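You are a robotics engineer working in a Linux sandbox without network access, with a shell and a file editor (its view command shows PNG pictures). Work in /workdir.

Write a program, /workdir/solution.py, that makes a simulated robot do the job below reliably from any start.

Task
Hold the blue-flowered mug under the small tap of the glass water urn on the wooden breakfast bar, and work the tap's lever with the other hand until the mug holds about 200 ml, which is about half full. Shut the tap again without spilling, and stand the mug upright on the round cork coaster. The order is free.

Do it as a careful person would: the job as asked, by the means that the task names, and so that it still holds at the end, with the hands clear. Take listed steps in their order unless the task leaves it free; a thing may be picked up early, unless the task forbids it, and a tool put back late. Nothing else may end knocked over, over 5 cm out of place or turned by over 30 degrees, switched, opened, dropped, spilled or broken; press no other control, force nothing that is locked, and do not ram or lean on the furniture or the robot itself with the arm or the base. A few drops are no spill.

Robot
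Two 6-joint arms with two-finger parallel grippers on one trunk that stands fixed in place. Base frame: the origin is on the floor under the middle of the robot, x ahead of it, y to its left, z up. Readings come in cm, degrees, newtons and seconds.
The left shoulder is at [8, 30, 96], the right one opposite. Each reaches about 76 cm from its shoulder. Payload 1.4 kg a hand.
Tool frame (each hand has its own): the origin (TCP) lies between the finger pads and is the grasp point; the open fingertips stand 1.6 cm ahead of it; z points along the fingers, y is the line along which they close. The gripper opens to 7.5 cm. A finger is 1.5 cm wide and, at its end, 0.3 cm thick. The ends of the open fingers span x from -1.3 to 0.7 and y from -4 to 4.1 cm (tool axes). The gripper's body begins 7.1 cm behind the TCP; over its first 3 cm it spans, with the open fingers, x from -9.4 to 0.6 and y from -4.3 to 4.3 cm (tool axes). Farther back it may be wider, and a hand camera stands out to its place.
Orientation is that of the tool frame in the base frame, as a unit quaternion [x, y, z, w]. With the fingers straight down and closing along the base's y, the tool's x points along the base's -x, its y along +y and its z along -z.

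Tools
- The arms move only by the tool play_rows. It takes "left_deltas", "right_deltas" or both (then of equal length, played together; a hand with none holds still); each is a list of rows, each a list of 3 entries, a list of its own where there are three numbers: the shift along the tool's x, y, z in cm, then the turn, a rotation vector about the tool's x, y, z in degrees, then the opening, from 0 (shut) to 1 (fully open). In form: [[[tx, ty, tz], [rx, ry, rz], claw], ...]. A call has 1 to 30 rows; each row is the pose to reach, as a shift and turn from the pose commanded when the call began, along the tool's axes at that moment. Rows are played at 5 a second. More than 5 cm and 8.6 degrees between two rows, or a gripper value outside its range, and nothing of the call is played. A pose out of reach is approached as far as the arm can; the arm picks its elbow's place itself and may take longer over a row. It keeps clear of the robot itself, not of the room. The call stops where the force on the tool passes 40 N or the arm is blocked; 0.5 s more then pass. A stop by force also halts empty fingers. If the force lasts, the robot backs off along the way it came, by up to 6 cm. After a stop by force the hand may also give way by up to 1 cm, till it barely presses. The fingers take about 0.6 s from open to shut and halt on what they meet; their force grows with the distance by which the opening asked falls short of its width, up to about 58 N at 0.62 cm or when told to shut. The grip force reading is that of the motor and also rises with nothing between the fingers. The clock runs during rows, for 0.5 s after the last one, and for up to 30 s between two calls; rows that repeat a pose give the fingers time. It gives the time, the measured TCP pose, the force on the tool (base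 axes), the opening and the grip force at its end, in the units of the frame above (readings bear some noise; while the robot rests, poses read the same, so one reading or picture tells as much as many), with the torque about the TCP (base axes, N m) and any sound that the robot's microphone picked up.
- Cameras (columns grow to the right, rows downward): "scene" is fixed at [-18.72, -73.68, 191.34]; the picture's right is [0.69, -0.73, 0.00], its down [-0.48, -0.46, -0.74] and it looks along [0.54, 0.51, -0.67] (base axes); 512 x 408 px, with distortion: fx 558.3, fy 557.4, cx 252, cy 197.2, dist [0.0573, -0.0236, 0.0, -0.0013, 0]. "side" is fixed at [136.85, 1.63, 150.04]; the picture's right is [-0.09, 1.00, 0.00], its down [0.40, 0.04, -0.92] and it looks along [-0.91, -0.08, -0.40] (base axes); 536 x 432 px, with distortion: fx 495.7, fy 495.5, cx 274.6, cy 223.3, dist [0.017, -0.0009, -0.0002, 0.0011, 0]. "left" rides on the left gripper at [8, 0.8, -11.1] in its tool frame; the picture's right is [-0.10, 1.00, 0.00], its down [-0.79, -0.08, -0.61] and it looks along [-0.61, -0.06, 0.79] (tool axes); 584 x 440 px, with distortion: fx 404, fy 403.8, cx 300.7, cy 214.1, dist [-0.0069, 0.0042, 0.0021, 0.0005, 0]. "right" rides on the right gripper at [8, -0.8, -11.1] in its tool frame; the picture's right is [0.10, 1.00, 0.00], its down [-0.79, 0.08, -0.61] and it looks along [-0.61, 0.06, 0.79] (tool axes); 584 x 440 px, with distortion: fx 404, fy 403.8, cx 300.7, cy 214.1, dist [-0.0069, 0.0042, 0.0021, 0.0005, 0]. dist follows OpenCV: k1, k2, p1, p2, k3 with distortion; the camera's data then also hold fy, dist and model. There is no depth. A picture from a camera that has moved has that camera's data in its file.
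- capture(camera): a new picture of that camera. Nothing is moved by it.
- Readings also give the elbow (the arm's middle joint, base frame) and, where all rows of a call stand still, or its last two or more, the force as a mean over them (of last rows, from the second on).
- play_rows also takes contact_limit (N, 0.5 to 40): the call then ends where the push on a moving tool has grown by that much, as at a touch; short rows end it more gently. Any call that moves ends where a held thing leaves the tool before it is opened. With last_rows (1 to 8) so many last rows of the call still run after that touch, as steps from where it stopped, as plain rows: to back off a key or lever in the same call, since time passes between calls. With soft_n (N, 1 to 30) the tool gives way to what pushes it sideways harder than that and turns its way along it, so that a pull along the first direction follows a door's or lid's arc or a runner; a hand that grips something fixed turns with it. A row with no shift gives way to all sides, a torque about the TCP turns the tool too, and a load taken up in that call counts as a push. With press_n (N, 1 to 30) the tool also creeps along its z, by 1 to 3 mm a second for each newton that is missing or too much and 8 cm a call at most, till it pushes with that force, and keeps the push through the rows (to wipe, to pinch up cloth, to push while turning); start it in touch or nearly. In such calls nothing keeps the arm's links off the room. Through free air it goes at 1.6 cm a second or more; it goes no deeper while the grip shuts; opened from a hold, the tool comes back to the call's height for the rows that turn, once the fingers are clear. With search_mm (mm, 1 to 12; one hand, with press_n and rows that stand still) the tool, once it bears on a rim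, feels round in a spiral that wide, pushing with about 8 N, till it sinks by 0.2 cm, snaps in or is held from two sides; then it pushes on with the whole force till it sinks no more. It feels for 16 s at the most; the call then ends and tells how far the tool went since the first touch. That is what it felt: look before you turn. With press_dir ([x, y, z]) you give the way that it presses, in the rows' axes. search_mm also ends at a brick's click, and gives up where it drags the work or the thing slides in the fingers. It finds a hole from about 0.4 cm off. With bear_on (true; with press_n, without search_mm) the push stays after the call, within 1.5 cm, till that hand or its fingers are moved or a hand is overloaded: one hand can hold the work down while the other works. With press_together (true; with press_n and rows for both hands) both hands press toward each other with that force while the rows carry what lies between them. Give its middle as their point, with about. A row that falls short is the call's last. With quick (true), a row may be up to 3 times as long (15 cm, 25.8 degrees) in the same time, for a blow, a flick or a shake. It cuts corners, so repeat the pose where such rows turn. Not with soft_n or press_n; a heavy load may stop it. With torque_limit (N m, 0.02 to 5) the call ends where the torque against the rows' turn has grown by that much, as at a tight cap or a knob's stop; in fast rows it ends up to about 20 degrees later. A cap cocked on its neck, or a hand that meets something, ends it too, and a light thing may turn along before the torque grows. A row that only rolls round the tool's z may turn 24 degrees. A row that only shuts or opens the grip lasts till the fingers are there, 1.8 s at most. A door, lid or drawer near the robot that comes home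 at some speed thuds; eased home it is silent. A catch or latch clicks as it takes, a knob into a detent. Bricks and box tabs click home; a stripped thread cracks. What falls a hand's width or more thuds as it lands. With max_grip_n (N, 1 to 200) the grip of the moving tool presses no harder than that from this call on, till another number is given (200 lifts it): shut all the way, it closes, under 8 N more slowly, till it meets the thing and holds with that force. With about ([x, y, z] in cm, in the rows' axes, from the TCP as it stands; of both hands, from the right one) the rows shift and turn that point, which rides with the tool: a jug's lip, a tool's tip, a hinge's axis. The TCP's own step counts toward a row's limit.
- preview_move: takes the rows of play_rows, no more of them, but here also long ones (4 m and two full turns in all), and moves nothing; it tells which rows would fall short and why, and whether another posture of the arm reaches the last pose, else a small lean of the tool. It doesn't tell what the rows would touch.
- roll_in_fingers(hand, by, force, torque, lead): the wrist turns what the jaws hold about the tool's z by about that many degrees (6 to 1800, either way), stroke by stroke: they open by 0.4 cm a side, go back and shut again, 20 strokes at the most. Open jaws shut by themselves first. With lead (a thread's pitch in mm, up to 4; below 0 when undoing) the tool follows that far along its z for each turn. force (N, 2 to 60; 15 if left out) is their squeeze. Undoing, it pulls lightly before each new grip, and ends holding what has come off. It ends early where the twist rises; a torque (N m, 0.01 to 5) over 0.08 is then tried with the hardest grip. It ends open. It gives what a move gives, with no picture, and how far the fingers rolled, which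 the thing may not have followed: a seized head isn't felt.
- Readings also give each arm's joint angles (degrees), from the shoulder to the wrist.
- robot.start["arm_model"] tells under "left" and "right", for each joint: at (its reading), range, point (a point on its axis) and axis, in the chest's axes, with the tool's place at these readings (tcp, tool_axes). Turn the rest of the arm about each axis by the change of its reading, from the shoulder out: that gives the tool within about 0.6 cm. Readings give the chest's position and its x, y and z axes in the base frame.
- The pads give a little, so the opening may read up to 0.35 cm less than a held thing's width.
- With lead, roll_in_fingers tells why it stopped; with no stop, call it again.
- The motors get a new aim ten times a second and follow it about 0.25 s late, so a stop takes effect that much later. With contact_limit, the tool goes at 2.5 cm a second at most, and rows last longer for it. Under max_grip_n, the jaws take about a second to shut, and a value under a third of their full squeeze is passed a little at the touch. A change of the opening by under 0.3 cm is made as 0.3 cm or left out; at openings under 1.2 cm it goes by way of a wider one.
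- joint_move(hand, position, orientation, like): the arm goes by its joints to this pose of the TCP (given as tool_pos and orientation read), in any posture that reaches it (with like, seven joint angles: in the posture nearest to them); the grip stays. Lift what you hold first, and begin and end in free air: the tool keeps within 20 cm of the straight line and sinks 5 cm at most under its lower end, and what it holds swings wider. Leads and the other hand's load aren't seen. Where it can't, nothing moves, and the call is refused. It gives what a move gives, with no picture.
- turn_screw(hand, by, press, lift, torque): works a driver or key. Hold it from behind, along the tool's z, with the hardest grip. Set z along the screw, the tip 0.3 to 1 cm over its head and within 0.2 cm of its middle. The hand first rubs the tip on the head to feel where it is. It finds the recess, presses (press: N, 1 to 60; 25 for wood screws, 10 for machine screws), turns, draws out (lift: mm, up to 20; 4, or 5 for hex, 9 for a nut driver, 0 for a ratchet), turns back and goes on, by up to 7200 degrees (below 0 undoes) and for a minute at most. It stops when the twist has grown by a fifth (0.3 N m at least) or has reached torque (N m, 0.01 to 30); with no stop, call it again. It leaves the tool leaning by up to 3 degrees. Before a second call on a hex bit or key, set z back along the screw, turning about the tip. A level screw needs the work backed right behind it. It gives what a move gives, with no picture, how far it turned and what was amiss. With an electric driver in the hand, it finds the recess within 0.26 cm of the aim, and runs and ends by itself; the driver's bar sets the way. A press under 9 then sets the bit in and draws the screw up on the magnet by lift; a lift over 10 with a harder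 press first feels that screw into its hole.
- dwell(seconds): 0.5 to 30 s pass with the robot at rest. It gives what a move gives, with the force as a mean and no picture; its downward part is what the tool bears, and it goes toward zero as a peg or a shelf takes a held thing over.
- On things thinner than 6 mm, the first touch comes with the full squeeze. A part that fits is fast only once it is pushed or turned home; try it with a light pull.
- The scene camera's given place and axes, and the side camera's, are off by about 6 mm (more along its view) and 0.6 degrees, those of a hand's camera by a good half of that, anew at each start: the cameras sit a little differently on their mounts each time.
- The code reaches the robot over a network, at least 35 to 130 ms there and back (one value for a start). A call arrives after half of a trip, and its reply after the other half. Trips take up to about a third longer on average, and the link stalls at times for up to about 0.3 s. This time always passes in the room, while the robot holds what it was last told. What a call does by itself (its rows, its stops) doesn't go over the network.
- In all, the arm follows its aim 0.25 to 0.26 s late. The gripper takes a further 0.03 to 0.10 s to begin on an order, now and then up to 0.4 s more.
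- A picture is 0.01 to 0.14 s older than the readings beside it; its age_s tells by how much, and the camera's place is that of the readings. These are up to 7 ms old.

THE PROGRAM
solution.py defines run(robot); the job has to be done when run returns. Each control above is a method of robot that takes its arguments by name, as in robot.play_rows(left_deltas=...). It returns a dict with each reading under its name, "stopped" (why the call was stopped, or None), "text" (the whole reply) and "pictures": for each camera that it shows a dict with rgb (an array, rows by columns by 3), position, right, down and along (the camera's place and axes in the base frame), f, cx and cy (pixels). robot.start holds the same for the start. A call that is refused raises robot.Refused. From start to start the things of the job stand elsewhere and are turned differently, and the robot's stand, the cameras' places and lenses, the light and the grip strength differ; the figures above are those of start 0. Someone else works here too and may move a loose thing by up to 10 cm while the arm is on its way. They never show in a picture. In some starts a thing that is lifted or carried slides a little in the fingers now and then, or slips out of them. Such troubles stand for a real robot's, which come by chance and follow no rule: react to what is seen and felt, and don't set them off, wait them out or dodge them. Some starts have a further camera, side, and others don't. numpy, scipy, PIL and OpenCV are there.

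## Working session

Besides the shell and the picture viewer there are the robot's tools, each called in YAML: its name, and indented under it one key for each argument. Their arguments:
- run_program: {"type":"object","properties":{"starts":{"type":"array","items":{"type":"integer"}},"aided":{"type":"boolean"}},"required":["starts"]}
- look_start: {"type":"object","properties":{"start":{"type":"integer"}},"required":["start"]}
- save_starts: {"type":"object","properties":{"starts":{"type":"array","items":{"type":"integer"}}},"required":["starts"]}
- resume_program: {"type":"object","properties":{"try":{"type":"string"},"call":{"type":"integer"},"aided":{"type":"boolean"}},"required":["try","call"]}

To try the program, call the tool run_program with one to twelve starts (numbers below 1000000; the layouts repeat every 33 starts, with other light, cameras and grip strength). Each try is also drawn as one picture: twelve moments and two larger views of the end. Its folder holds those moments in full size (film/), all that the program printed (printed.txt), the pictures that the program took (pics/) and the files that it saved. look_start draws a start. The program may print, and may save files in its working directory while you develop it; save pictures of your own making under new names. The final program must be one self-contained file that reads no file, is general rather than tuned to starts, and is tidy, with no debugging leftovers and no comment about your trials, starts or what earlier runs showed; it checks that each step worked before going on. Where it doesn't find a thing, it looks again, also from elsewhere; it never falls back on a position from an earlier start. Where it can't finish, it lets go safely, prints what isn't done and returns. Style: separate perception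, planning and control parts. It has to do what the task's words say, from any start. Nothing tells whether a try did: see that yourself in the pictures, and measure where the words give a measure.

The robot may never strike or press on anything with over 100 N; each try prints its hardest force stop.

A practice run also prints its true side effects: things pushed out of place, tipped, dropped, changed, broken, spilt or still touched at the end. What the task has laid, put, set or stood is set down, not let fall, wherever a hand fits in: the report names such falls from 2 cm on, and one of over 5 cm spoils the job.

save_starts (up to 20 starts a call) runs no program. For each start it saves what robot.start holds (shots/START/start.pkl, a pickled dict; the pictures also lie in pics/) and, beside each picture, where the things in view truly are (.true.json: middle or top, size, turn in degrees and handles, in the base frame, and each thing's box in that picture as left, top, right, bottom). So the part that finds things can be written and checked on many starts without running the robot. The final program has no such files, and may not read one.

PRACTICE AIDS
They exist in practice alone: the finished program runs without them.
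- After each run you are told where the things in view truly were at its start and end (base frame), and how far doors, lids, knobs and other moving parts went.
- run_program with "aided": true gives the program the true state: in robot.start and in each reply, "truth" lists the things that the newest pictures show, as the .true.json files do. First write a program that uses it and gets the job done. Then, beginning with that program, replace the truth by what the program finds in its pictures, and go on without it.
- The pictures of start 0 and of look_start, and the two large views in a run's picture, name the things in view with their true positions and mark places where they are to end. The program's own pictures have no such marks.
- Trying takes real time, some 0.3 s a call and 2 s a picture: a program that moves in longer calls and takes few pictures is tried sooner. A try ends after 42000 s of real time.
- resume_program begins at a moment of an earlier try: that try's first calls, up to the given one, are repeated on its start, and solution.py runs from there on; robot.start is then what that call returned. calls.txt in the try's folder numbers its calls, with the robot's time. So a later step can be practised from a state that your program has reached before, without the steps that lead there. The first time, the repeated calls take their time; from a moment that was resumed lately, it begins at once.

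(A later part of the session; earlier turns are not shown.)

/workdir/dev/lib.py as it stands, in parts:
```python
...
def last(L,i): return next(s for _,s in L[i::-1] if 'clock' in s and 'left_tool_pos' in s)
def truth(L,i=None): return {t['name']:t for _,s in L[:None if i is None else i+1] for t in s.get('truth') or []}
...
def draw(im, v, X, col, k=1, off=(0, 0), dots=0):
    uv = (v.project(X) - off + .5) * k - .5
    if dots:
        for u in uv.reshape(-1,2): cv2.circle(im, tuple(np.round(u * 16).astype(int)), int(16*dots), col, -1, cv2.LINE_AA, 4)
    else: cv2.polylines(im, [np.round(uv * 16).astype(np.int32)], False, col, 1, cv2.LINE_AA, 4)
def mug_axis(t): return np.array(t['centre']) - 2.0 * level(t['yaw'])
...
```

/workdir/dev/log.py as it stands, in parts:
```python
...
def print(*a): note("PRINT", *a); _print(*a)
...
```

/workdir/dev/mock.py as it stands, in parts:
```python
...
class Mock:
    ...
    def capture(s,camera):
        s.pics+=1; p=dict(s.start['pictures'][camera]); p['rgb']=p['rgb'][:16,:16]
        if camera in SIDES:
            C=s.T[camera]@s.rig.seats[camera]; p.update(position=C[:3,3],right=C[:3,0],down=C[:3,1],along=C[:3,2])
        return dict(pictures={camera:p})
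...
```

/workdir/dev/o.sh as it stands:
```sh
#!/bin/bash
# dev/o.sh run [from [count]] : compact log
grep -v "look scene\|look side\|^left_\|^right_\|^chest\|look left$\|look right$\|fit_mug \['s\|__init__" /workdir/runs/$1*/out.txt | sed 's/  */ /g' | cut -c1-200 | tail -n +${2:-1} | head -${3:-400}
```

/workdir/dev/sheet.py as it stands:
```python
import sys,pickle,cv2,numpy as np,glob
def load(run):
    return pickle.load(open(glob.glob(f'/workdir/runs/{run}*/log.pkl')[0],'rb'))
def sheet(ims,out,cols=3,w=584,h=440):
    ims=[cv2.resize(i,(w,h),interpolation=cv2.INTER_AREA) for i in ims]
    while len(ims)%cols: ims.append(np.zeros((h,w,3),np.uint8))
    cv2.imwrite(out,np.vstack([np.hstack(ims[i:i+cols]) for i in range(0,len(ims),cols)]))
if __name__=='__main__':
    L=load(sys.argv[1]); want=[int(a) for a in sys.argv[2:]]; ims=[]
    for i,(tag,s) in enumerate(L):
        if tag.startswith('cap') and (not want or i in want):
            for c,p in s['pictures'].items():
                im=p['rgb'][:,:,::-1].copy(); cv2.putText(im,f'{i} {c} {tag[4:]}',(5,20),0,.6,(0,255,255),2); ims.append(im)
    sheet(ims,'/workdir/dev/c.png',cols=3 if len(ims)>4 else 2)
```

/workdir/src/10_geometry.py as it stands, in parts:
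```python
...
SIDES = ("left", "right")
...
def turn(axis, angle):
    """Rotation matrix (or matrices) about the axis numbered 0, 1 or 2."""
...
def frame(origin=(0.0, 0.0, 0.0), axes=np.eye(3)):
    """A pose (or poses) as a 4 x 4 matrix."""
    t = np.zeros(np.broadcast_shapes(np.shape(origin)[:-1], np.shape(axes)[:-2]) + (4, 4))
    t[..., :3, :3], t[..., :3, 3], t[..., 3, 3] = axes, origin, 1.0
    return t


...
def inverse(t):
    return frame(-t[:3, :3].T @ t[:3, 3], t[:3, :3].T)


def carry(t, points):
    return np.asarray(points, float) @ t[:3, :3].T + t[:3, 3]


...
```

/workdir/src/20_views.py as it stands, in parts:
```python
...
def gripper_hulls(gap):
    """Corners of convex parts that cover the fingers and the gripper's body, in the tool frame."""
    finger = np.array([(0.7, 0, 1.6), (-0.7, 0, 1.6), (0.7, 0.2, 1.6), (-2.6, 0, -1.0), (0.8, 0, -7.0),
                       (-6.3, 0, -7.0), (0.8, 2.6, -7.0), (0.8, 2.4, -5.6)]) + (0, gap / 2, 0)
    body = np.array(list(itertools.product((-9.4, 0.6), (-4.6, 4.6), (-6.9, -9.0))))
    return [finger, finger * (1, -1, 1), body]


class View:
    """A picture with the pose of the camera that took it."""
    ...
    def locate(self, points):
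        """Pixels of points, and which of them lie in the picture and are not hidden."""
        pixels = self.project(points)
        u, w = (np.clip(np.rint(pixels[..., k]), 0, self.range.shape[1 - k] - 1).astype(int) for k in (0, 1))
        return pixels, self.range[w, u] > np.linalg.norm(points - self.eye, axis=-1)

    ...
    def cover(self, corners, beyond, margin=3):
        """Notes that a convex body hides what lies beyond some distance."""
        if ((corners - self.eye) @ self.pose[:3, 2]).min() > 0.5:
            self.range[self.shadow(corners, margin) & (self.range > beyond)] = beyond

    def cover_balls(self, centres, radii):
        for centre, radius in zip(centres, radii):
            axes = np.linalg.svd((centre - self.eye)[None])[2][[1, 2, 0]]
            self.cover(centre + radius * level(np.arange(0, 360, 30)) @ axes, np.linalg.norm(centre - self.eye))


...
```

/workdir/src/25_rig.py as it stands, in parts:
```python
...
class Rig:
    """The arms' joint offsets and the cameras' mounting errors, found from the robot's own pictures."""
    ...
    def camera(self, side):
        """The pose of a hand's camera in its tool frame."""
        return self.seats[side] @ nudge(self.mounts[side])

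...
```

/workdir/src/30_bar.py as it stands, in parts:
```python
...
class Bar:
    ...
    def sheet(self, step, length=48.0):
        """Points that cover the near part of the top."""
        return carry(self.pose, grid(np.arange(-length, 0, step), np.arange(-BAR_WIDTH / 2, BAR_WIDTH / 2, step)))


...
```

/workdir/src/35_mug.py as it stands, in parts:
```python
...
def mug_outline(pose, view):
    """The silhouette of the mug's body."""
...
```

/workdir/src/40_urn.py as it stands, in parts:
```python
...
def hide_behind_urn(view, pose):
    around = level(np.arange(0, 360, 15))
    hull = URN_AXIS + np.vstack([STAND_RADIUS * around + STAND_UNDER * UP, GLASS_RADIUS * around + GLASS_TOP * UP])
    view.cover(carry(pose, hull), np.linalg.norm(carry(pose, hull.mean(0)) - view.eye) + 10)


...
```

View /workdir/dev/c.png

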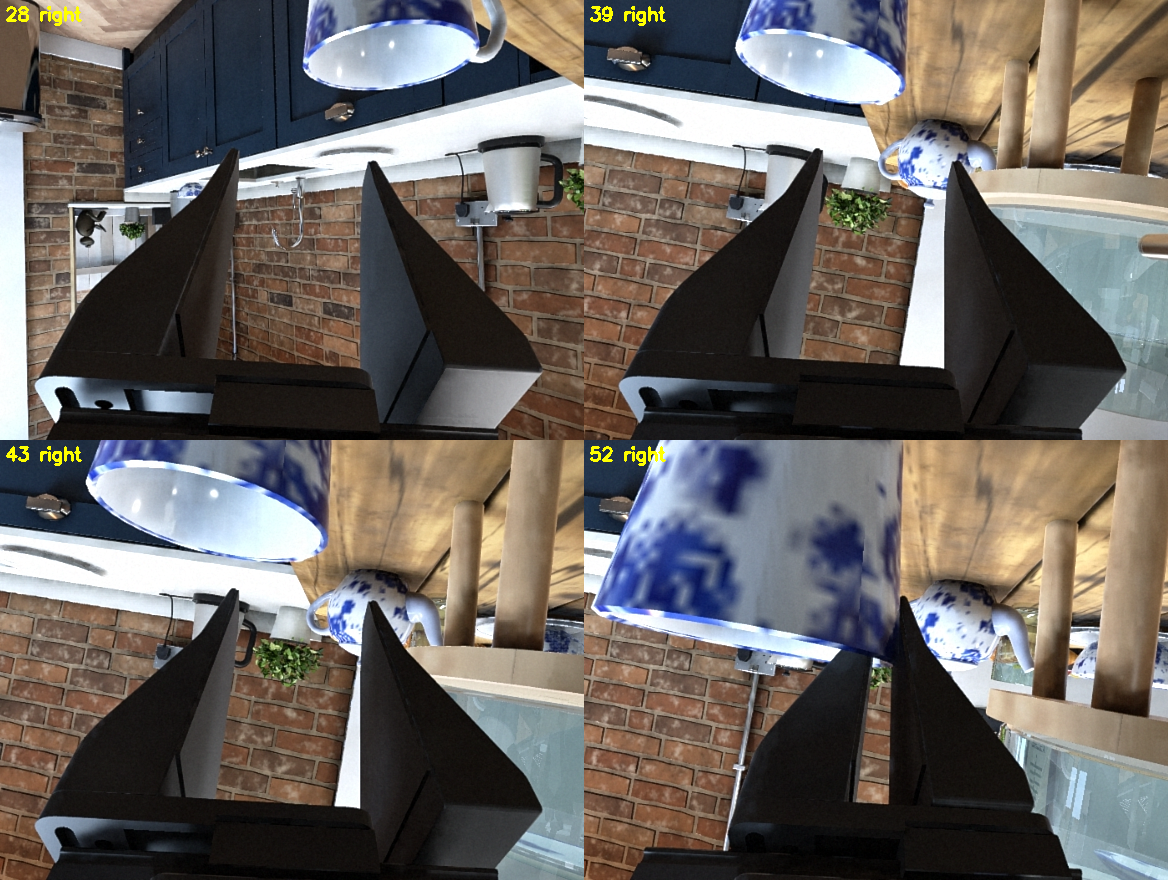

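```bash
cd /workdir && sed -n '50,56p;70,80p' runs/014_start66/calls.txt | cut -c1-200; cat > solution.py <<'E'
import pickle
def run(robot):
    log=[("start",robot.start)]
    for k in range(2):
        for c in ("right","scene","side"):
            s=dict(robot.capture(camera=c)); log.append(("cap:",s))
        print([t for t in s["truth"] if "mug" in t["name"]])
        robot.dwell(seconds=1)
    pickle.dump(log,open("log.pkl","wb"))
E
python3 - <<'E'
import sys; sys.path.insert(0,'/workdir/dev')
from sheet import load
L=load('014_start66')
for i in (49,50,51,53,54,55,72,73,74,75,76,77):
    s=L[i][1]; print(i,s['clock'],s['right_tool_pos'],s['right_finger_gap'],s['right_grasp_force'],s['right_contact_force'],len(s['_kw']['right_deltas']))
print(L[75][1]['text'][-900:])
E
```

```text
50 92.5 s play_rows
51 93.5 s play_rows
52 93.6 s capture
53 96.8 s play_rows
54 98.1 s play_rows
55 101.1 s play_rows
56 104.0 s play_rows
70 133.5 s capture
71 136.0 s play_rows
72 137.4 s play_rows
73 139.5 s play_rows
74 140.6 s play_rows
75 141.6 s play_rows
76 142.9 s play_rows
77 145.9 s play_rows
78 149.0 s play_rows
79 153.8 s play_rows
80 153.9 s capture
49 90.3 [61.2, -28.88, 103.37] 0.66 58.1 [-0.5, 0.5, 0.2] 2
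50 92.5 [61.28, -28.85, 104.91] 0.66 57.8 [-1.2, -0.5, -2.4] 7
51 93.5 [61.47, -29.02, 105.47] 0.66 58.1 [-1.1, 0.5, -4.8] 2
53 96.8 [55.31, -22.8, 107.33] 0.0 44.8 [-0.1, -0.2, 0.9] 30
54 98.1 [55.32, -22.82, 107.34] 4.45 0.1 [-1.1, -0.4, -0.7] 2
55 101.1 [47.38, -24.05, 113.52] 4.45 0.0 [4.4, 0.4, 3.1] 12
72 137.4 [54.33, -29.42, 103.36] 0.7 58.5 [-1.4, 1.4, 0.8] 2
73 139.5 [54.41, -29.44, 104.5] 0.7 57.6 [-3.1, 0.0, -5.6] 7
74 140.6 [54.79, -29.63, 107.63] 0.0 41.9 [0.9, -0.7, -1.5] 2
75 141.6 [54.99, -29.48, 108.03] 0.0 44.7 [-0.8, 0.6, -0.4] 2
76 142.9 [54.99, -29.48, 108.03] 4.41 0.0 [0.5, 0.0, 0.4] 2
77 145.9 [48.06, -25.44, 114.3] 4.41 0.0 [4.4, 1.2, 4.7] 12
clock: 141.6
left_tool_pos: [31.77, 40.41, 110.48]
left_orientation: [-0.016, 0.918, -0.025, 0.396]
left_contact_force: [0.1, -1.1, -0.6]
left_ft_torque: [-0.03, 0.01, -0.04]
left_finger_gap: 0.0
left_grasp_force: 42.3
left_joint angles: [-33.8, -21.8, 0.0, 101.8, 59.5, 64.3, -22.3]
left_elbow: [-0.51, 25.71, 120.49]
right_tool_pos: [54.99, -29.48, 108.03]
right_orientation: [0.253, 0.858, -0.113, 0.433]
right_contact_force: [-0.8, 0.6, -0.4]
right_ft_torque: [0.0, -0.01, -0.04]
right_finger_gap: 0.0
right_grasp_force: 44.7
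right_joint angles: [8.4, 18.4, 0.0, 72.4, 43.4, 120.6, 28.2]
right_elbow: [16.21, -28.5, 121.12]
right joints allow a turn about the tool's z of: [90.0, -150.0]
chest position: [0.01, 0.0, 96.0]
chest axes: [[1.0, 0.0, 0.0], [0.0, 1.0, 0.0], [0.0, 0.0, 1.0]]
stopped in row 1 (right hand): the held thing left the tool; the commanded pose is now the measured one
```

resume_program:
  try: "014_start66"
  call: 75
  aided: true

```text
start 66: the program ran to its end; ended at 146 s after 8 calls; force stops 0; side effects: mug tipped; picture: runs/015_start66/film.png
truly, at the start (base frame, cm): floral mug middle [62.4, -31.7, 100.0], turned 22.0 degrees; cork coaster middle [69.8, 10.4, 95.3], turned -142.0 degrees; water filter urn tap middle [57.9, -13.4, 113.1], turned to 0.0 degrees (shut 0.0, open 80.0)
truly, at the end (base frame, cm): floral mug middle [60.9, -31.4, 97.9], turned 54.0 degrees; cork coaster middle [69.8, 10.4, 95.3], turned -142.0 degrees; water filter urn middle [69.5, -13.4, 107.5], turned -90.0 degrees
truly, parts that move: water filter urn tap turns from 0 (shut) to 80 (open) degrees: 0 at the start, 0 to 0 on the way, 0 at the end
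[{'name': 'floral mug', 'centre': [60.9, -31.4, 97.9], 'size': [12.4, 8.4, 10.0], 'yaw': 54.0, 'tilt': 83, 'foot_top_z': [90.7, 105.0]}]
[{'name': 'floral mug', 'centre': [60.9, -31.4, 97.9], 'size': [12.4, 8.4, 10.0], 'yaw': 54.0, 'tilt': 83, 'foot_top_z': [90.7, 105.0]}]
```

```bash
cd /workdir && dev/o.sh 014_start67 | grep -v "fit_mug \['\(left\|right\)'\] .* 0.0 0.0$" | sed -n '18,150p'
```

```text
#25 [41.5] pick_up Grip(side='right', pitch=50, flank=-1, heading=285.0)
 #28 [48.5] look right TRUE mug [ 50.71 -21.04 95. ] yaw 46.0 tilt 0 lever 0.0
 fit_mug ['right'] [-0. 0. 0.02 0.29 -0.06] 0.34 44 1.0 32.0
 fit_mug ['right'] [-0. 0. -0. 0.01 0. ] 0.34 44 1.0 32.0
 handle -2.0 0.51 -0.15
 #30 [48.5] sight [ 50.63 -20.36 95.2 ] yaw 44 tilt 0.0
 #31 [50.8] reach right err [ 0.11 -0.04 -0.07] 0.1 trim [0. 0. 0. 0. 0. 0.]
 #32 [50.8] look right TRUE mug [ 50.71 -21.04 95. ] yaw 46.0 tilt 0 lever 0.0
 fit_mug ['right'] [-0. -0. 0.07 0.52 -0.07] 0.22 36 1.0 18.0
PRINT Trying again, as the mug is not where it was.
#32 [50.8] recover
 #35 [58.9] look left TRUE mug [ 50.71 -21.04 95. ] yaw 46.0 tilt 0 lever 0.0
 #38 [67.4] look right TRUE mug [ 50.71 -21.04 95. ] yaw 46.0 tilt 0 lever 0.0
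 find_mug 4.69
 fit_mug 4 [-0. 0. 0.48 0.22 0.21] 0.41 339 0.98 188.0
 fit_mug ['left'] [-0. -0. -1. -0.45 0.14] 0.55 83 1.0 48.0
 fit_mug ['right'] [ 0. -0. -0.4 0.01 0.26] 0.93 86 1.0 48.0
 handle 46.0 0.49 -0.57
 legs 217 [('r', 50, -1, 285, [53.0, -6.0], 121), ('l', 65, 0, 180, [60.0, 1.0], 106)]
#41 [71.3] pick_up Grip(side='right', pitch=50, flank=-1, heading=285.0)
 #43 [75.2] look right TRUE mug [ 50.71 -21.04 95. ] yaw 46.0 tilt 0 lever 0.0
 fit_mug ['right'] [-0. 0. 0.04 0.12 0. ] 0.34 42 1.0 30.0
 fit_mug ['right'] [-0. 0. -0. 0. 0.] 0.34 42 1.0 30.0
 handle -2.0 0.52 -0.15
 #45 [75.2] sight [ 50.68 -20.36 95.19] yaw 44 tilt 0.0
 #46 [77.5] reach right err [-0.08 -0.22 -0.09] 0.1 trim [0. 0. 0. 0. 0. 0.]
 #47 [77.5] look right TRUE mug [ 50.71 -21.04 95. ] yaw 46.0 tilt 0 lever 0.0
 fit_mug ['right'] [-0. 0. 0. 0.46 -0.06] 0.24 37 1.0 20.0
PRINT Trying again, as the mug is not where it was.
#47 [77.5] recover
 #50 [85.5] look left TRUE mug [ 50.71 -21.04 95. ] yaw 46.0 tilt 0 lever 0.0
 #53 [94.0] look right TRUE mug [ 50.71 -21.04 95. ] yaw 46.0 tilt 0 lever 0.0
 find_mug 4.74
 fit_mug 4 [-0. 0. 0.47 0.24 0.2 ] 0.4 337 0.98 189.0
 fit_mug ['left'] [-0. -0. -0.96 -0.38 0.14] 0.55 84 1.0 48.0
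 fit_mug ['right'] [ 0. -0. -0.43 0.02 0.27] 0.94 84 1.0 48.0
 handle 46.0 0.49 -0.58
 legs 217 [('r', 50, -1, 285, [53.0, -6.0], 121), ('l', 65, 0, 180, [60.0, 1.0], 106)]
#56 [97.9] pick_up Grip(side='right', pitch=50, flank=-1, heading=285.0)
 #58 [101.7] look right TRUE mug [ 50.71 -21.04 95. ] yaw 46.0 tilt 0 lever 0.0
 fit_mug ['right'] [-0. 0. 0.13 0.08 0.06] 0.36 42 1.0 30.0
 fit_mug ['right'] [-0. 0. -0. 0.01 0. ] 0.36 42 1.0 30.0
 handle -2.0 0.49 -0.15
 #60 [101.7] sight [ 50.75 -20.31 95.24] yaw 44 tilt 0.0
 #62 [105.0] reach right err [0.02 0.33 0.1 ] 0.3 trim [ 0.61 -0.18 -0.27 0.34 -0.57 0.39]
 #63 [105.0] look right TRUE mug [ 50.71 -21.04 95. ] yaw 46.0 tilt 0 lever 0.0
 fit_mug ['right'] [-0. 0. -0.09 0.01 -0.04] 0.31 37 1.0 20.0
 #63 [105.0] sight [ 50.68 -20.36 95.2 ] yaw 44 tilt 0.0
 #65 [108.2] reach right err [-0.02 0. -0.2 ] 0.3 trim [ 0.29 -0.18 0.23 -0.14 -0.22 0.2 ]
 #66 [109.5] fingers right 0.0 gap 0.62 F [-3.1, -1.0, 0.3] off [-0.01 -0.01 -0.26]
 #69 [113.4] reach right err [ 0.11 -0.04 0.36] 0.5 trim [ 0.37 -0.1 -0.19 -0.36 -0.39 0.07]
 #70 [113.4] look right TRUE mug [ 51.04 -21.16 97.4 ] yaw 47.0 tilt 1 lever 0.0
 fit_mug ['right'] [-1.16 0.66 -0.09 -0.12 0.12] 0.31 42 1.0 31.0
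 #70 [113.4] check_hold [ 50.92 -20.67 97.3 ] yaw 44 tilt 1.5 floor 95.20 in hand [-0.15 -0.22 0.13] [-1.16 0.66 0. ]
#70 [113.4] carry_along
 #72 [119.1] look right TRUE mug [52.86 -5.6 96.8 ] yaw 122.0 tilt 2 lever 0.0
 fit_mug ['right'] [-2.24 -0.22 0.17 -0.34 0.04] 0.37 42 1.0 32.0
 #72 [119.1] check_hold [52.94 -5.17 96.94] yaw 121 tilt 2.3 floor 95.20 in hand [ 0.04 -0.76 0.18] [-3.41 0.45 0.02]
 #76 [123.0] reach right err [ 0.03 -0.14 0.09] 0.3 trim [-0.08 -0.22 -0.39 0.08 0.07 0.07]
#76 [123.0] set_down
 #79 [127.9] fingers right 4.4 gap 4.43 F [-2.8, -0.2, -2.7] off [ 0.06 -0.12 0.54]
 #81 [131.1] look right TRUE mug [52.56 -6.3 95. ] yaw 122.0 tilt 0 lever 0.0
 fit_mug ['right'] [-0. -0. -0.28 0.39 0.25] 0.79 43 1.0 30.0
 fit_mug ['right'] [-0. -0. -0.01 0.01 0.01] 0.79 43 1.0 30.0
 handle -2.0 0.62 0.01
 #83 [131.1] sight [52.4 -6.41 95.45] yaw 119 tilt 0.0
 legs 75 [('l', 65, 0, 180, [60.0, 1.0], 104)]
#83 [131.1] pick_up Grip(side='left', pitch=65, flank=0, heading=180.0)
 #86 [139.1] look left TRUE mug [52.56 -6.3 95. ] yaw 122.0 tilt 0 lever 0.0
 fit_mug ['left'] [ 0. -0. 1.05 0.53 -0.1 ] 0.44 63 1.0 45.0
 fit_mug ['left'] [ 0. -0. 0.04 0. -0. ] 0.45 63 1.0 45.0
 handle 2.0 0.67 -0.18
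 #88 [139.1] sight [51.42 -5.75 95.35] yaw 121 tilt 0.0
 #89 [141.4] reach left err [-0.1 -0.19 -0.05] 0.4 trim [0. 0. 0. 0. 0. 0.]
 #90 [141.4] look left TRUE mug [52.56 -6.3 95. ] yaw 122.0 tilt 0 lever 0.0
 fit_mug ['left'] [ 0. -0. -0.08 -0.03 -0.02] 0.44 48 1.0 41.0
 #90 [141.4] sight [51.49 -5.8 95.33] yaw 121 tilt 0.0
 #92 [144.6] reach left err [ 0.13 0.07 -0.11] 0.3 trim [ 0.15 -0.22 0. -0.34 -0.17 -0.36]
 #93 [146.2] fingers left 0.0 gap 0.73 F [2.2, 0.0, 0.6] off [ 0.03 0.02 -0.14]
 #94 [148.1] reach left err [-0.15 0.1 -0.16] 1.1 trim [ 0.15 -0.22 0. -0.34 -0.17 -0.36]
 #95 [148.1] look left TRUE mug [52.46 -6.3 96.7 ] yaw 122.0 tilt 0 lever 0.0
 fit_mug ['left'] [ 0.25 1.93 -0.08 -0.12 0.04] 0.56 72 1.0 38.0
 #95 [148.1] check_hold [51.48 -5.83 96.75] yaw 121 tilt 1.8 floor 95.33 in hand [-0.25 -0.09 0.05] [0.25 1.93 0. ]
#95 [148.1] carry_along
 #97 [151.8] look left TRUE mug [60.35 0.48 97. ] yaw 106.0 tilt 5 lever 0.0
 fit_mug ['left'] [-0.04 -1.63 0.29 0.06 -0.3 ] 0.49 66 0.99 40.0
 #97 [151.8] check_hold [59.57 1.6 96.83] yaw 106 tilt 1.4 floor 95.33 in hand [ 0.17 -0.03 -0.26] [ 0.21 0.3 -0. ]
 #100 [154.8] reach left err [-0.03 -0.04 -0.1 ] 0.2 trim [-0.04 0.06 -0.01 -0.54 -0.17 -0.41]
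#100 [154.8] inspect
 #101 [154.8] look left TRUE mug [60.32 0.27 96.9 ] yaw 105.0 tilt 3 lever 0.0
 fit_mug ['left'] [ 0.06 -1.02 0.04 0.02 -0.02] 0.45 67 0.99 39.0
 #101 [154.8] check_hold [59.44 1.15 96.83] yaw 106 tilt 0.9 floor 95.33 in hand [ 0.3 -0.01 -0.28] [ 0.27 -0.72 -0. ]
 #103 [159.9] look right TRUE mug [60.32 0.27 96.9 ] yaw 105.0 tilt 3 lever 0.0
 fit_urn ['right'] [ 1.03 0.39 -0.61 -0.11] 0.36 76
 fit_mug ['right'] [-1.41 -3.01 -0.63 -0.68 0.7 ] 0.89 88 1.0 48.0
 #105 [161.3] look right TRUE mug [60.32 0.27 96.9 ] yaw 105.0 tilt 3 lever 0.0
 fit_urn ['right'] [-0.41 -0.13 -0.22 0.48] 0.66 86
 fit_mug ['right'] [-1.64 -2.21 -0.62 -0.58 0.74] 0.83 85 1.0 48.0
 #107 [163.6] reach left err [-0.02 0.06 0.23] 0.6 trim [-0.04 -0.31 -0.39 0.13 -0.34 0.22]
 #108 [163.6] look right TRUE mug [59.62 0.67 96.5 ] yaw 105.0 tilt 2 lever 0.0
 fit_urn ['right'] [0.37 0.19 0.02 0.14] 0.7 86
 fit_mug ['right'] [-1.86 -2.79 -0.71 -0.49 0.73] 0.89 80 1.0 47.0
 lever 0.0 1.14
 water [] lowest [1.75]
 #108 [163.6] inspect (0.0, None) expected 0 dose 0 urn [62.27 1.32 95.48] yaw -180 tilt 0.0
#108 [163.6] pour 100.0
#108 [163.6] take_lever 0.0
 #110 [169.6] look right TRUE mug [59.62 0.67 96.5 ] yaw 105.0 tilt 2 lever 0.0
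 fit_urn ['right'] [ 0.16 -0.25 -0.11 -0.36] 0.58 79
 #111 [170.8] reach right err [ 0.07 -0.28 -0.26] 0.5 trim [0. 0. 0. 0. 0. 0.]
 #113 [173.5] reach right err [0.03 0.08 0.05] 0.2 trim [ 0.17 0.18 -0.94 0.82 0. 0. ]
 #114 [174.7] fingers right 0.0 gap 0.78 F [-1.5, -0.8, -0.5] off [0.05 0.04 0.09]
 #115 [176.7] swing 0.0 -> 35.0 got 34.3 T [0.29, -0.51, -0.24] F [-9.9, -5.0, -5.2]
#118 [186.9] shut -0.05889077194566994 0.6376593591002688
 #119 [188.7] swing 34.5 -> -2.2 got -1.6 T [0.13, -0.19, 0.43] F [-6.7, -7.4, -5.0]
 #120 [189.9] fingers right 3.0 gap 2.98 F [0.9, 0.3, 1.3] off [-0.03 0.28 0.25]
#121 [191.4] inspect
 #122 [191.4] look left TRUE mug [59.62 0.67 97.2 ] yaw 105.0 tilt 3 lever -0.0
 fit_mug ['left'] [-0.08 0.07 -0.13 -0.03 0.01] 0.45 67 0.97 40.0
 #122 [191.4] check_hold [58.92 1.6 97.11] yaw 105 tilt 1.0 floor 95.33 in hand [ 0.17 -0.04 -0.27] [ 0.18 -0.65 -0.01]
 #124 [197.4] look right TRUE mug [59.62 0.77 97.2 ] yaw 105.0 tilt 3 lever -0.0
 fit_urn ['right'] [-1.04 0.06 0.23 0.2 ] 0.7 84
 fit_mug ['right'] [-1.73 -2.87 -0.85 -0.55 0.71] 0.91 79 1.0 48.0
 #126 [199.4] reach left err [-0.06 0. -0.34] 0.3 trim [-0.04 0.43 -0.62 0.56 -0.34 0.4 ]
 #127 [199.4] look right TRUE mug [59.52 0.77 96. ] yaw 105.0 tilt 3 lever -0.0
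 fit_urn ['right'] [0.01 0.12 0.11 0.13] 0.7 83
 fit_mug ['right'] [-1.57 -2.56 -0.88 -0.5 0.82] 0.87 79 1.0 47.0
 lever 0.0 1.22
 water [(4.2, 0.13)] lowest [1.75]
 #127 [199.4] inspect (0.0, 111.22700875855782) expected 98 dose 376 urn [62.33 1.19 95.46] yaw 180 tilt 0.0
#127 [199.4] pour 88.77299124144218
#127 [199.4] take_lever 0.0
 #129 [205.4] look right TRUE mug [59.52 0.77 96. ] yaw 105.0 tilt 3 lever -0.0
```

```bash
cd /workdir && dev/o.sh 014_start67 | grep -v "fit_mug \['\(left\|right\)'\] .* 0.0 0.0$" | sed -n '151,186p'; echo; echo ======68; dev/o.sh 014_start68 | grep -v "fit_mug \['\(left\|right\)'\] .* 0.0 0.0$" | grep -A22 "pick_up" | head -60
```

```text
 fit_urn ['right'] [ 0.19 -0.13 -0.18 -0.35] 0.61 82
 #130 [206.7] reach right err [ 0.14 -0.16 -0.28] 0.5 trim [0. 0. 0. 0. 0. 0.]
 #131 [208.4] reach right err [ 0.21 -0.09 -0.14] 0.3 trim [0. 0. 0. 0. 0. 0.]
 #132 [209.6] fingers right 0.0 gap 0.78 F [-5.3, -5.0, -0.1] off [ 0.21 -0.01 -0.14]
 #133 [211.6] swing 0.0 -> 35.0 got 34.6 T [0.01, -0.09, -0.31] F [-7.6, -1.8, -1.3]
#135 [219.1] shut 0.051088265421640244 0.50023552643637
 #136 [220.8] swing 34.6 -> -1.9 got -0.8 T [0.1, -0.03, 0.41] F [-2.7, -4.6, -0.4]
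 #137 [222.0] fingers right 3.0 gap 2.98 F [-4.3, -4.7, -1.3] off [-0.08 0.14 -0.16]
#138 [223.8] inspect
 #139 [223.8] look left TRUE mug [59.68 0.86 96.1 ] yaw 104.0 tilt 3 lever -0.0
 fit_mug ['left'] [-0.12 0.52 -0.11 -0.03 -0.02] 0.37 67 0.97 40.0
 #139 [223.8] check_hold [58.95 1.65 95.87] yaw 105 tilt 0.3 floor 95.33 in hand [ 0.02 -0.08 -0.29] [ 0.06 -0.13 -0.01]
 #141 [229.7] look right TRUE mug [59.68 0.86 96. ] yaw 104.0 tilt 3 lever -0.0
 fit_urn ['right'] [-0.03 0.13 0.11 0.41] 0.66 83
 fit_mug ['right'] [-1.8 -3.26 -0.77 -0.55 0.86] 0.89 77 1.0 48.0
 lever 0.0 1.16
 water [(2.15, 0.08), (6.65, 0.21)] lowest [1.75]
 #141 [229.7] inspect (0.0, 203.41328685473053) expected 197 dose 666 urn [62.33 1.24 95.52] yaw 180 tilt 0.0
#142 [234.9] stand_on_coaster
 legs 70 [('l', 65, 0, 180, [51.0, 14.0], 120)]
#142 [234.9] carry_along
 #144 [240.0] look left TRUE mug [51.27 12.75 97.4 ] yaw 119.0 tilt 3 lever -0.0
 fit_mug ['left'] [0.12 0.82 0.15 0.04 0.05] 0.49 66 0.99 40.0
 #144 [240.0] check_hold [50.28 13.6 97.21] yaw 120 tilt 0.9 floor 95.33 in hand [ 0.09 -0.03 -0.24] [ 0.18 0.68 -0. ]
 #145 [241.1] reach left err [-0.13 -0.14 -0.09] 0.8 trim [-0.04 0.43 -0.62 0.56 -0.34 0.4 ]
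 #146 [241.1] look left TRUE mug [51.37 12.75 97.8 ] yaw 119.0 tilt 4 lever -0.0
 fit_mug ['left'] [-0.41 1.25 0.24 0.03 0.08] 0.53 67 0.99 40.0
 #146 [241.1] check_hold [50.23 13.58 97.58] yaw 120 tilt 0.8 floor 95.33 in hand [ 0.22 -0.04 -0.16] [-0.22 1.93 -0. ]
 fit_coaster ['left'] [-0.12 -0.06 0. ] 0.23 4
 #146 [241.1] coaster_from None mug [50.23 13.58 97.58] TRUE [51.1, 13.4, 95.3]
 #150 [245.6] look right TRUE mug [51.37 12.75 97.8 ] yaw 119.0 tilt 4 lever -0.0
 find_coaster 0.62
 fit_coaster ['right', 'scene', 'side'] [ 0.22 -0.05 -0.02] 0.36 91
PRINT Trying again, as the hands have no way to bring the mug there.
#153 [249.9] recover
#153 [249.9] set_down

======68
#25 [42.5] pick_up Grip(side='right', pitch=55, flank=0, heading=180.0)
 #28 [50.0] look right TRUE mug [ 60.46 -30.56 95. ] yaw 133.0 tilt 0 lever 0.0
 fit_mug ['right'] [-0. 0. -0.14 -0.13 0.16] 0.3 70 1.0 48.0
 fit_mug ['right'] [-0. 0. 0.02 -0. 0.03] 0.3 70 1.0 48.0
 handle 0.0 0.55 -0.11
 #30 [50.0] sight [ 60.81 -29.9 95.03] yaw 134 tilt 0.0
 #31 [52.5] reach right err [ 0. -0.15 -0.1 ] 0.4 trim [0. 0. 0. 0. 0. 0.]
 #32 [52.5] look right TRUE mug [ 60.46 -30.56 95. ] yaw 133.0 tilt 0 lever 0.0
 fit_mug ['right'] [ 0. 0. -0.09 0.1 0.05] 0.42 48 1.0 42.0
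 #32 [52.5] sight [ 60.79 -30.03 95.08] yaw 134 tilt 0.0
 #33 [55.0] reach right err [-0.08 -0.14 -0.09] 0.4 trim [0. 0. 0. 0. 0. 0.]
 #34 [56.2] fingers right 0.0 gap 0.7 F [2.5, 0.9, 0.1] off [-0.05 -0.11 -0.19]
 #35 [58.2] reach right err [-0.02 0.03 -0.33] 1.1 trim [0. 0. 0. 0. 0. 0.]
 #36 [58.2] look right TRUE mug [ 60.51 -30.51 96.5 ] yaw 135.0 tilt 1 lever 0.0
 fit_mug ['right'] [-1.08 3.93 0.2 -0.01 0.09] 0.54 67 1.0 32.0
 #36 [58.2] check_hold [ 60.86 -29.97 96.34] yaw 134 tilt 3.1 floor 95.08 in hand [-0.14 -0.1 0.1 ] [-1.08 3.93 -0. ]
#36 [58.2] carry_along
 #38 [62.6] look right TRUE mug [ 52.48 -23.79 95.4 ] yaw 147.0 tilt 5 lever 0.0
 fit_mug ['right'] [ 0.56 1.12 0.25 -0.34 -0.54] 0.24 69 0.99 33.0
PRINT Trying again, as the mug has slipped.
#38 [62.6] recover
#38 [62.6] set_down
 #41 [68.1] fingers right 4.4 gap 4.4 F [-0.6, -1.2, 1.2] off [0.17 0.06 1.52]
--
#51 [91.3] pick_up Grip(side='left', pitch=65, flank=0, heading=180.0)
 #53 [98.9] look left TRUE mug [ 52.41 -23.73 95. ] yaw 149.0 tilt 0 lever 0.0
 fit_mug ['left'] [-0. 0. 0.17 -0.13 -0.14] 0.46 60 1.0 44.0
 fit_mug ['left'] [-0. 0. 0. -0. -0.] 0.46 60 1.0 44.0
 handle -2.0 0.59 -0.15
 #55 [98.9] sight [ 51.7 -23.63 95.06] yaw 148 tilt 0.0
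 #56 [101.5] reach left err [ 0.18 0.21 -0.13] 0.4 trim [0. 0. 0. 0. 0. 0.]
 #57 [101.5] look left TRUE mug [ 52.41 -23.73 95. ] yaw 149.0 tilt 0 lever 0.0
 fit_mug ['left'] [-0. -0. -0.35 -0.16 -0.02] 0.54 50 1.0 42.0
 #57 [101.5] sight [ 52.08 -23.67 95.04] yaw 148 tilt 0.0
 #61 [107.0] reach left err [-0.01 0.15 -0.16] 0.4 trim [-0.13 -0.33 -0.16 0.33 0.15 0.05]
 #62 [108.5] fingers left 0.0 gap 0.75 F [0.5, 0.4, 0.1] off [-0.03 0.17 -0.04]
 #66 [113.6] reach left err [ 0.14 -0.05 0.31] 0.9 trim [-0.13 0.17 0.28 0.47 0.03 0.14]
 #67 [113.6] look left TRUE mug [ 51.7 -23.26 95.3 ] yaw 148.0 tilt 4 lever 0.0
 fit_mug ['left'] [ 0.34 -0.57 0.14 0.58 -0.23] 0.2 71 0.98 39.0
PRINT Trying again, as the mug has slipped.
#67 [113.6] recover
#67 [113.6] set_down
 #70 [118.9] fingers left 4.4 gap 4.38 F [-1.6, 1.4, -0.8] off [0.05 0.2 1.11]
 #74 [133.3] look left TRUE mug [ 51.81 -23.43 95. ] yaw 149.0 tilt 0 lever 0.0
 #77 [142.3] look right TRUE mug [ 51.81 -23.43 95. ] yaw 149.0 tilt 0 lever 0.0
 find_mug 4.33
 fit_mug 4 [ 0. -0. -0.71 0.74 0.62] 0.4 348 1.0 192.0
--
#80 [146.5] pick_up Grip(side='left', pitch=65, flank=0, heading=180.0)
 #82 [153.8] look left TRUE mug [ 51.81 -23.43 95. ] yaw 149.0 tilt 0 lever 0.0
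 fit_mug ['left'] [-0. 0. -0.41 0.48 -0.67] 0.48 61 1.0 44.0
 fit_mug ['left'] [-0. 0. -0.02 0. -0.01] 0.48 61 1.0 44.0
 handle -2.0 0.58 -0.18
 #84 [153.8] sight [ 51.05 -23.42 95.09] yaw 148 tilt 0.0
 #85 [156.6] reach left err [ 0.14 0.1 -0.15] 0.2 trim [0. 0. 0. 0. 0. 0.]
 #86 [156.6] look left TRUE mug [ 51.81 -23.43 95. ] yaw 149.0 tilt 0 lever 0.0
 fit_mug ['left'] [-0. -0. -0.34 -0.19 -0.07] 0.56 49 1.0 42.0
 #86 [156.6] sight [ 51.45 -23.44 95.02] yaw 148 tilt 0.0
 #89 [161.1] reach left err [-0.08 -0.17 0.03] 0.2 trim [-0.28 -0.41 0.05 -0.54 0.13 0. ]
 #90 [162.6] fingers left 0.0 gap 0.72 F [3.8, -3.5, -0.4] off [-0.1 -0.24 0.09]
```

```bash
cd /workdir && cat >> dev/lib.py <<'E'
def job_views(name, cams=SIDES):
    """(view, mug, coaster, urn as the program thought before the look, truth) for each look after the survey"""
    L=load(name); st=pickle.load(open(f'/workdir/runs/{name}/rig.pkl','rb')); rig=Rig(L[0][1]); rig.mounts=st['mounts']; out=[]
    for s in SIDES: rig.arms[s].offsets=st['off'][s]
    for i,cam,pose,sc,balls in st['marks']:
        if sc is None or cam not in cams: continue
        v=View(cam,L[i][1]['pictures'][cam]); v.i=i; v.pose=pose; v.run=name
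        if cam in SIDES:
            v.gap=last(L,i)[cam+'_finger_gap']; v.tool=pose@inverse(rig.camera(cam))
            for part in gripper_hulls(v.gap): v.cover(carry(v.tool,part),0.0,12)
        for s in SIDES:
            if s!=cam: v.cover_balls(*balls[s])
        hide_behind_urn(v,sc[2]); out.append((v,*sc,truth(L,i)))
    return out
def true_mug(T):
    t=T['floral mug']; return frame(mug_axis(t)-(0,0,5),turn(2,float(t['yaw'])))
def overlay(v,M,text=''):
    im=v.rgb[:,:,::-1].copy()
    if M is not None:
        e=mug_outline(M,v); ok=v.locate(e.points)[1]; draw(im,v,e.points[ok],(0,255,0),dots=1.5); draw(im,v,e.points[~ok],(0,0,255),dots=1)
    cv2.putText(im,f'{v.run[-2:]}:{v.i} {text}',(5,430),0,.7,(0,255,255),2); return im
E
cat > dev/t43.py <<'E'
exec(open('/workdir/dev/lib.py').read())
ims=[]
for name,idx in (('014_start67',(32,72,95,146)),('014_start68',(28,38,67,53)),('014_start69',())):
    for v,M,c,u,T in job_views(name):
        if v.i in idx:
            if v.gap<2: M=None
            ims.append(overlay(v,M))
sheet(ims,'/workdir/dev/c.png',cols=4,w=438,h=330)
E
python3 dev/t43.py; dev/o.sh 014_start69 | grep -v "fit_mug \['\(left\|right\)'\] .* 0.0 0.0$" | grep "TRUE\|check_hold\|PRINT\|water\|inspect\|swing\|sight\|coaster" | head -70
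```

```text
 find_coaster 0.89
 fit_coaster ['left', 'right', 'left', 'right', 'left', 'right', 'left', 'right', 'left', 'right', 'left', 'right', 'left', 'right', 'scene', 'side'] [ 0.44 -0.02 -0.21] 0.59 568
 #28 [52.3] look right TRUE mug [ 68.4 -23.4 95. ] yaw 143.0 tilt 0 lever 0.0
PRINT Trying again, as the mug is not where it was.
 #31 [60.5] look left TRUE mug [ 68.4 -23.4 95. ] yaw 143.0 tilt 0 lever 0.0
 #34 [69.5] look right TRUE mug [ 68.4 -23.4 95. ] yaw 143.0 tilt 0 lever 0.0
 #39 [79.2] look right TRUE mug [ 68.4 -23.4 95. ] yaw 143.0 tilt 0 lever 0.0
 #41 [79.2] sight [ 67.55 -22.65 95.1 ] yaw 144 tilt 0.0
 #43 [81.9] look right TRUE mug [ 68.4 -23.4 95. ] yaw 143.0 tilt 0 lever 0.0
 #43 [81.9] sight [ 67.9 -23.09 95.04] yaw 144 tilt 0.0
 #49 [89.9] look right TRUE mug [ 68.42 -23.68 96.9 ] yaw 144.0 tilt 1 lever 0.0
 #49 [89.9] check_hold [ 68.1 -23.19 96.93] yaw 143 tilt 5.2 floor 95.04 in hand [-0.12 -0.07 0.16] [-0.15 4.86 0. ]
 #51 [95.7] look right TRUE mug [62.87 -6.02 97.3 ] yaw 159.0 tilt 4 lever 0.0
 #51 [95.7] check_hold [61.99 -5.49 97.23] yaw 159 tilt 1.8 floor 95.04 in hand [-0.15 -0.03 0.13] [-0.3 5.65 0.01]
 #58 [106.5] look right TRUE mug [62.57 -5.92 95. ] yaw 159.0 tilt 0 lever 0.0
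 #60 [106.5] sight [61.58 -5.49 95.31] yaw 159 tilt 0.0
 #63 [117.7] look left TRUE mug [62.57 -5.92 95. ] yaw 159.0 tilt 0 lever 0.0
 #65 [117.7] sight [60.88 -4.93 95.23] yaw 161 tilt 0.0
 #67 [120.3] look left TRUE mug [62.57 -5.92 95. ] yaw 159.0 tilt 0 lever 0.0
 #67 [120.3] sight [61.17 -4.74 95.19] yaw 161 tilt 0.0
 #72 [127.3] look left TRUE mug [62.48 -5.98 96.2 ] yaw 160.0 tilt 1 lever 0.0
 #72 [127.3] check_hold [61.18 -4.73 96.3 ] yaw 160 tilt 3.4 floor 95.19 in hand [-0.07 -0.03 -0.04] [ 0.07 4.09 -0. ]
 #74 [131.8] look left TRUE mug [62.88 -0.58 96.8 ] yaw 110.0 tilt 4 lever 0.0
 #74 [131.8] check_hold [62.04 1.25 96.86] yaw 111 tilt 0.8 floor 95.19 in hand [-0.22 0.01 -0.05] [0.06 4.63 0. ]
#75 [133.0] inspect
 #76 [133.0] look left TRUE mug [62.78 -0.48 96.8 ] yaw 110.0 tilt 5 lever 0.0
 #76 [133.0] check_hold [61.97 1.35 96.88] yaw 110 tilt 0.5 floor 95.19 in hand [-0.21 0.03 -0.06] [0.04 4.9 0. ]
 #78 [138.5] look right TRUE mug [62.78 -0.48 96.9 ] yaw 110.0 tilt 5 lever 0.0
 #80 [140.2] look right TRUE mug [62.38 0.72 95.6 ] yaw 110.0 tilt 5 lever 0.0
 water [] lowest [1.75]
 #80 [140.2] inspect (0.0, None) expected 0 dose 0 urn [64.59 1.14 95.19] yaw -180 tilt 0.0
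 #82 [146.1] look right TRUE mug [62.38 0.72 95.6 ] yaw 110.0 tilt 5 lever 0.0
 #86 [152.5] swing 0.0 -> 35.0 got 34.4 T [0.02, 0.03, -0.2] F [-1.0, -0.4, -0.5]
 #90 [164.7] swing 34.5 -> -2.1 got -1.3 T [0.09, 0.08, 0.37] F [3.5, 1.7, 2.9]
#92 [167.6] inspect
 #93 [167.6] look left TRUE mug [62.28 0.82 95.7 ] yaw 110.0 tilt 5 lever -0.0
 #93 [167.6] check_hold [61.46 2.53 95.66] yaw 110 tilt 1.2 floor 95.19 in hand [-0.43 0.03 -0.19] [ 0.09 6.07 -0. ]
 #95 [173.7] look right TRUE mug [62.28 0.82 95.8 ] yaw 110.0 tilt 5 lever -0.0
 water [(4.15, 0.19)] lowest [1.75]
 #95 [173.7] inspect (3.0, 109.49837666014318) expected 101 dose 387 urn [64.74 0.95 95.05] yaw -180 tilt 0.0
 #97 [180.1] look right TRUE mug [62.28 0.92 95.8 ] yaw 110.0 tilt 5 lever -0.0
 #101 [186.7] swing 0.0 -> 35.0 got 34.6 T [0.0, 0.06, -0.19] F [-2.9, -0.2, 1.2]
 #104 [196.8] swing 34.6 -> -1.9 got -0.9 T [0.23, -0.24, 0.54] F [-11.3, -9.9, 0.0]
#106 [199.7] inspect
 #107 [199.7] look left TRUE mug [62.28 0.92 96.3 ] yaw 110.0 tilt 5 lever -0.0
 #107 [199.7] check_hold [61.34 2.69 96.23] yaw 110 tilt 1.1 floor 95.19 in hand [-0.34 0.04 -0.07] [0.04 5.88 0. ]
 #109 [205.8] look right TRUE mug [62.28 0.92 96.3 ] yaw 110.0 tilt 6 lever -0.0
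 water [(6.85, 0.27)] lowest [1.75]
 #109 [205.8] inspect (2.0, 211.60570732040944) expected 200 dose 706 urn [64.71 0.9 95.11] yaw -179 tilt 0.0
#110 [211.7] stand_on_coaster
 #112 [217.5] look left TRUE mug [65.12 18.44 96.8 ] yaw 124.0 tilt 10 lever -0.0
 #112 [217.5] check_hold [63.58 20.54 96.66] yaw 125 tilt 2.7 floor 95.19 in hand [ 0.08 0.01 -0.4 ] [-0.1 3.66 0.01]
 #115 [219.8] look left TRUE mug [65.42 18.14 97.9 ] yaw 124.0 tilt 7 lever -0.0
 #115 [219.8] check_hold [64.04 20.1 97.86] yaw 125 tilt 0.8 floor 95.19 in hand [ 0.22 0.04 -0.4 ] [-0.05 2.47 0.01]
 fit_coaster ['left'] [-0. -0. 0.] 0.0 0
 #115 [219.8] coaster_from None mug [64.04 20.1 97.86] TRUE [64.4, 19.6, 95.3]
 #119 [224.9] look right TRUE mug [65.42 18.14 98. ] yaw 124.0 tilt 7 lever -0.0
 find_coaster 0.71
 fit_coaster ['right', 'scene', 'side'] [-0.08 0.04 -0.01] 0.48 60
PRINT Trying again, as the hands have no way to bring the mug there.
 #129 [247.2] look left TRUE mug [65.1 19.1 95.7] yaw 127.0 tilt 0 lever -0.0
 #132 [257.4] look right TRUE mug [65.1 19.1 95.7] yaw 127.0 tilt 0 lever -0.0
#135 [263.3] stand_on_coaster
PRINT Trying again, as the hands have no way to bring the mug there.
 #137 [268.9] look left TRUE mug [65.1 19.1 95.7] yaw 127.0 tilt 0 lever -0.0
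 #140 [278.9] look right TRUE mug [65.1 19.1 95.7] yaw 127.0 tilt 0 lever -0.0
#143 [284.5] stand_on_coaster
PRINT Trying again, as the hands have no way to bring the mug there.
 #145 [290.2] look left TRUE mug [65.1 19.1 95.7] yaw 127.0 tilt 0 lever -0.0
 #148 [300.2] look right TRUE mug [65.1 19.1 95.7] yaw 127.0 tilt 0 lever -0.0
```

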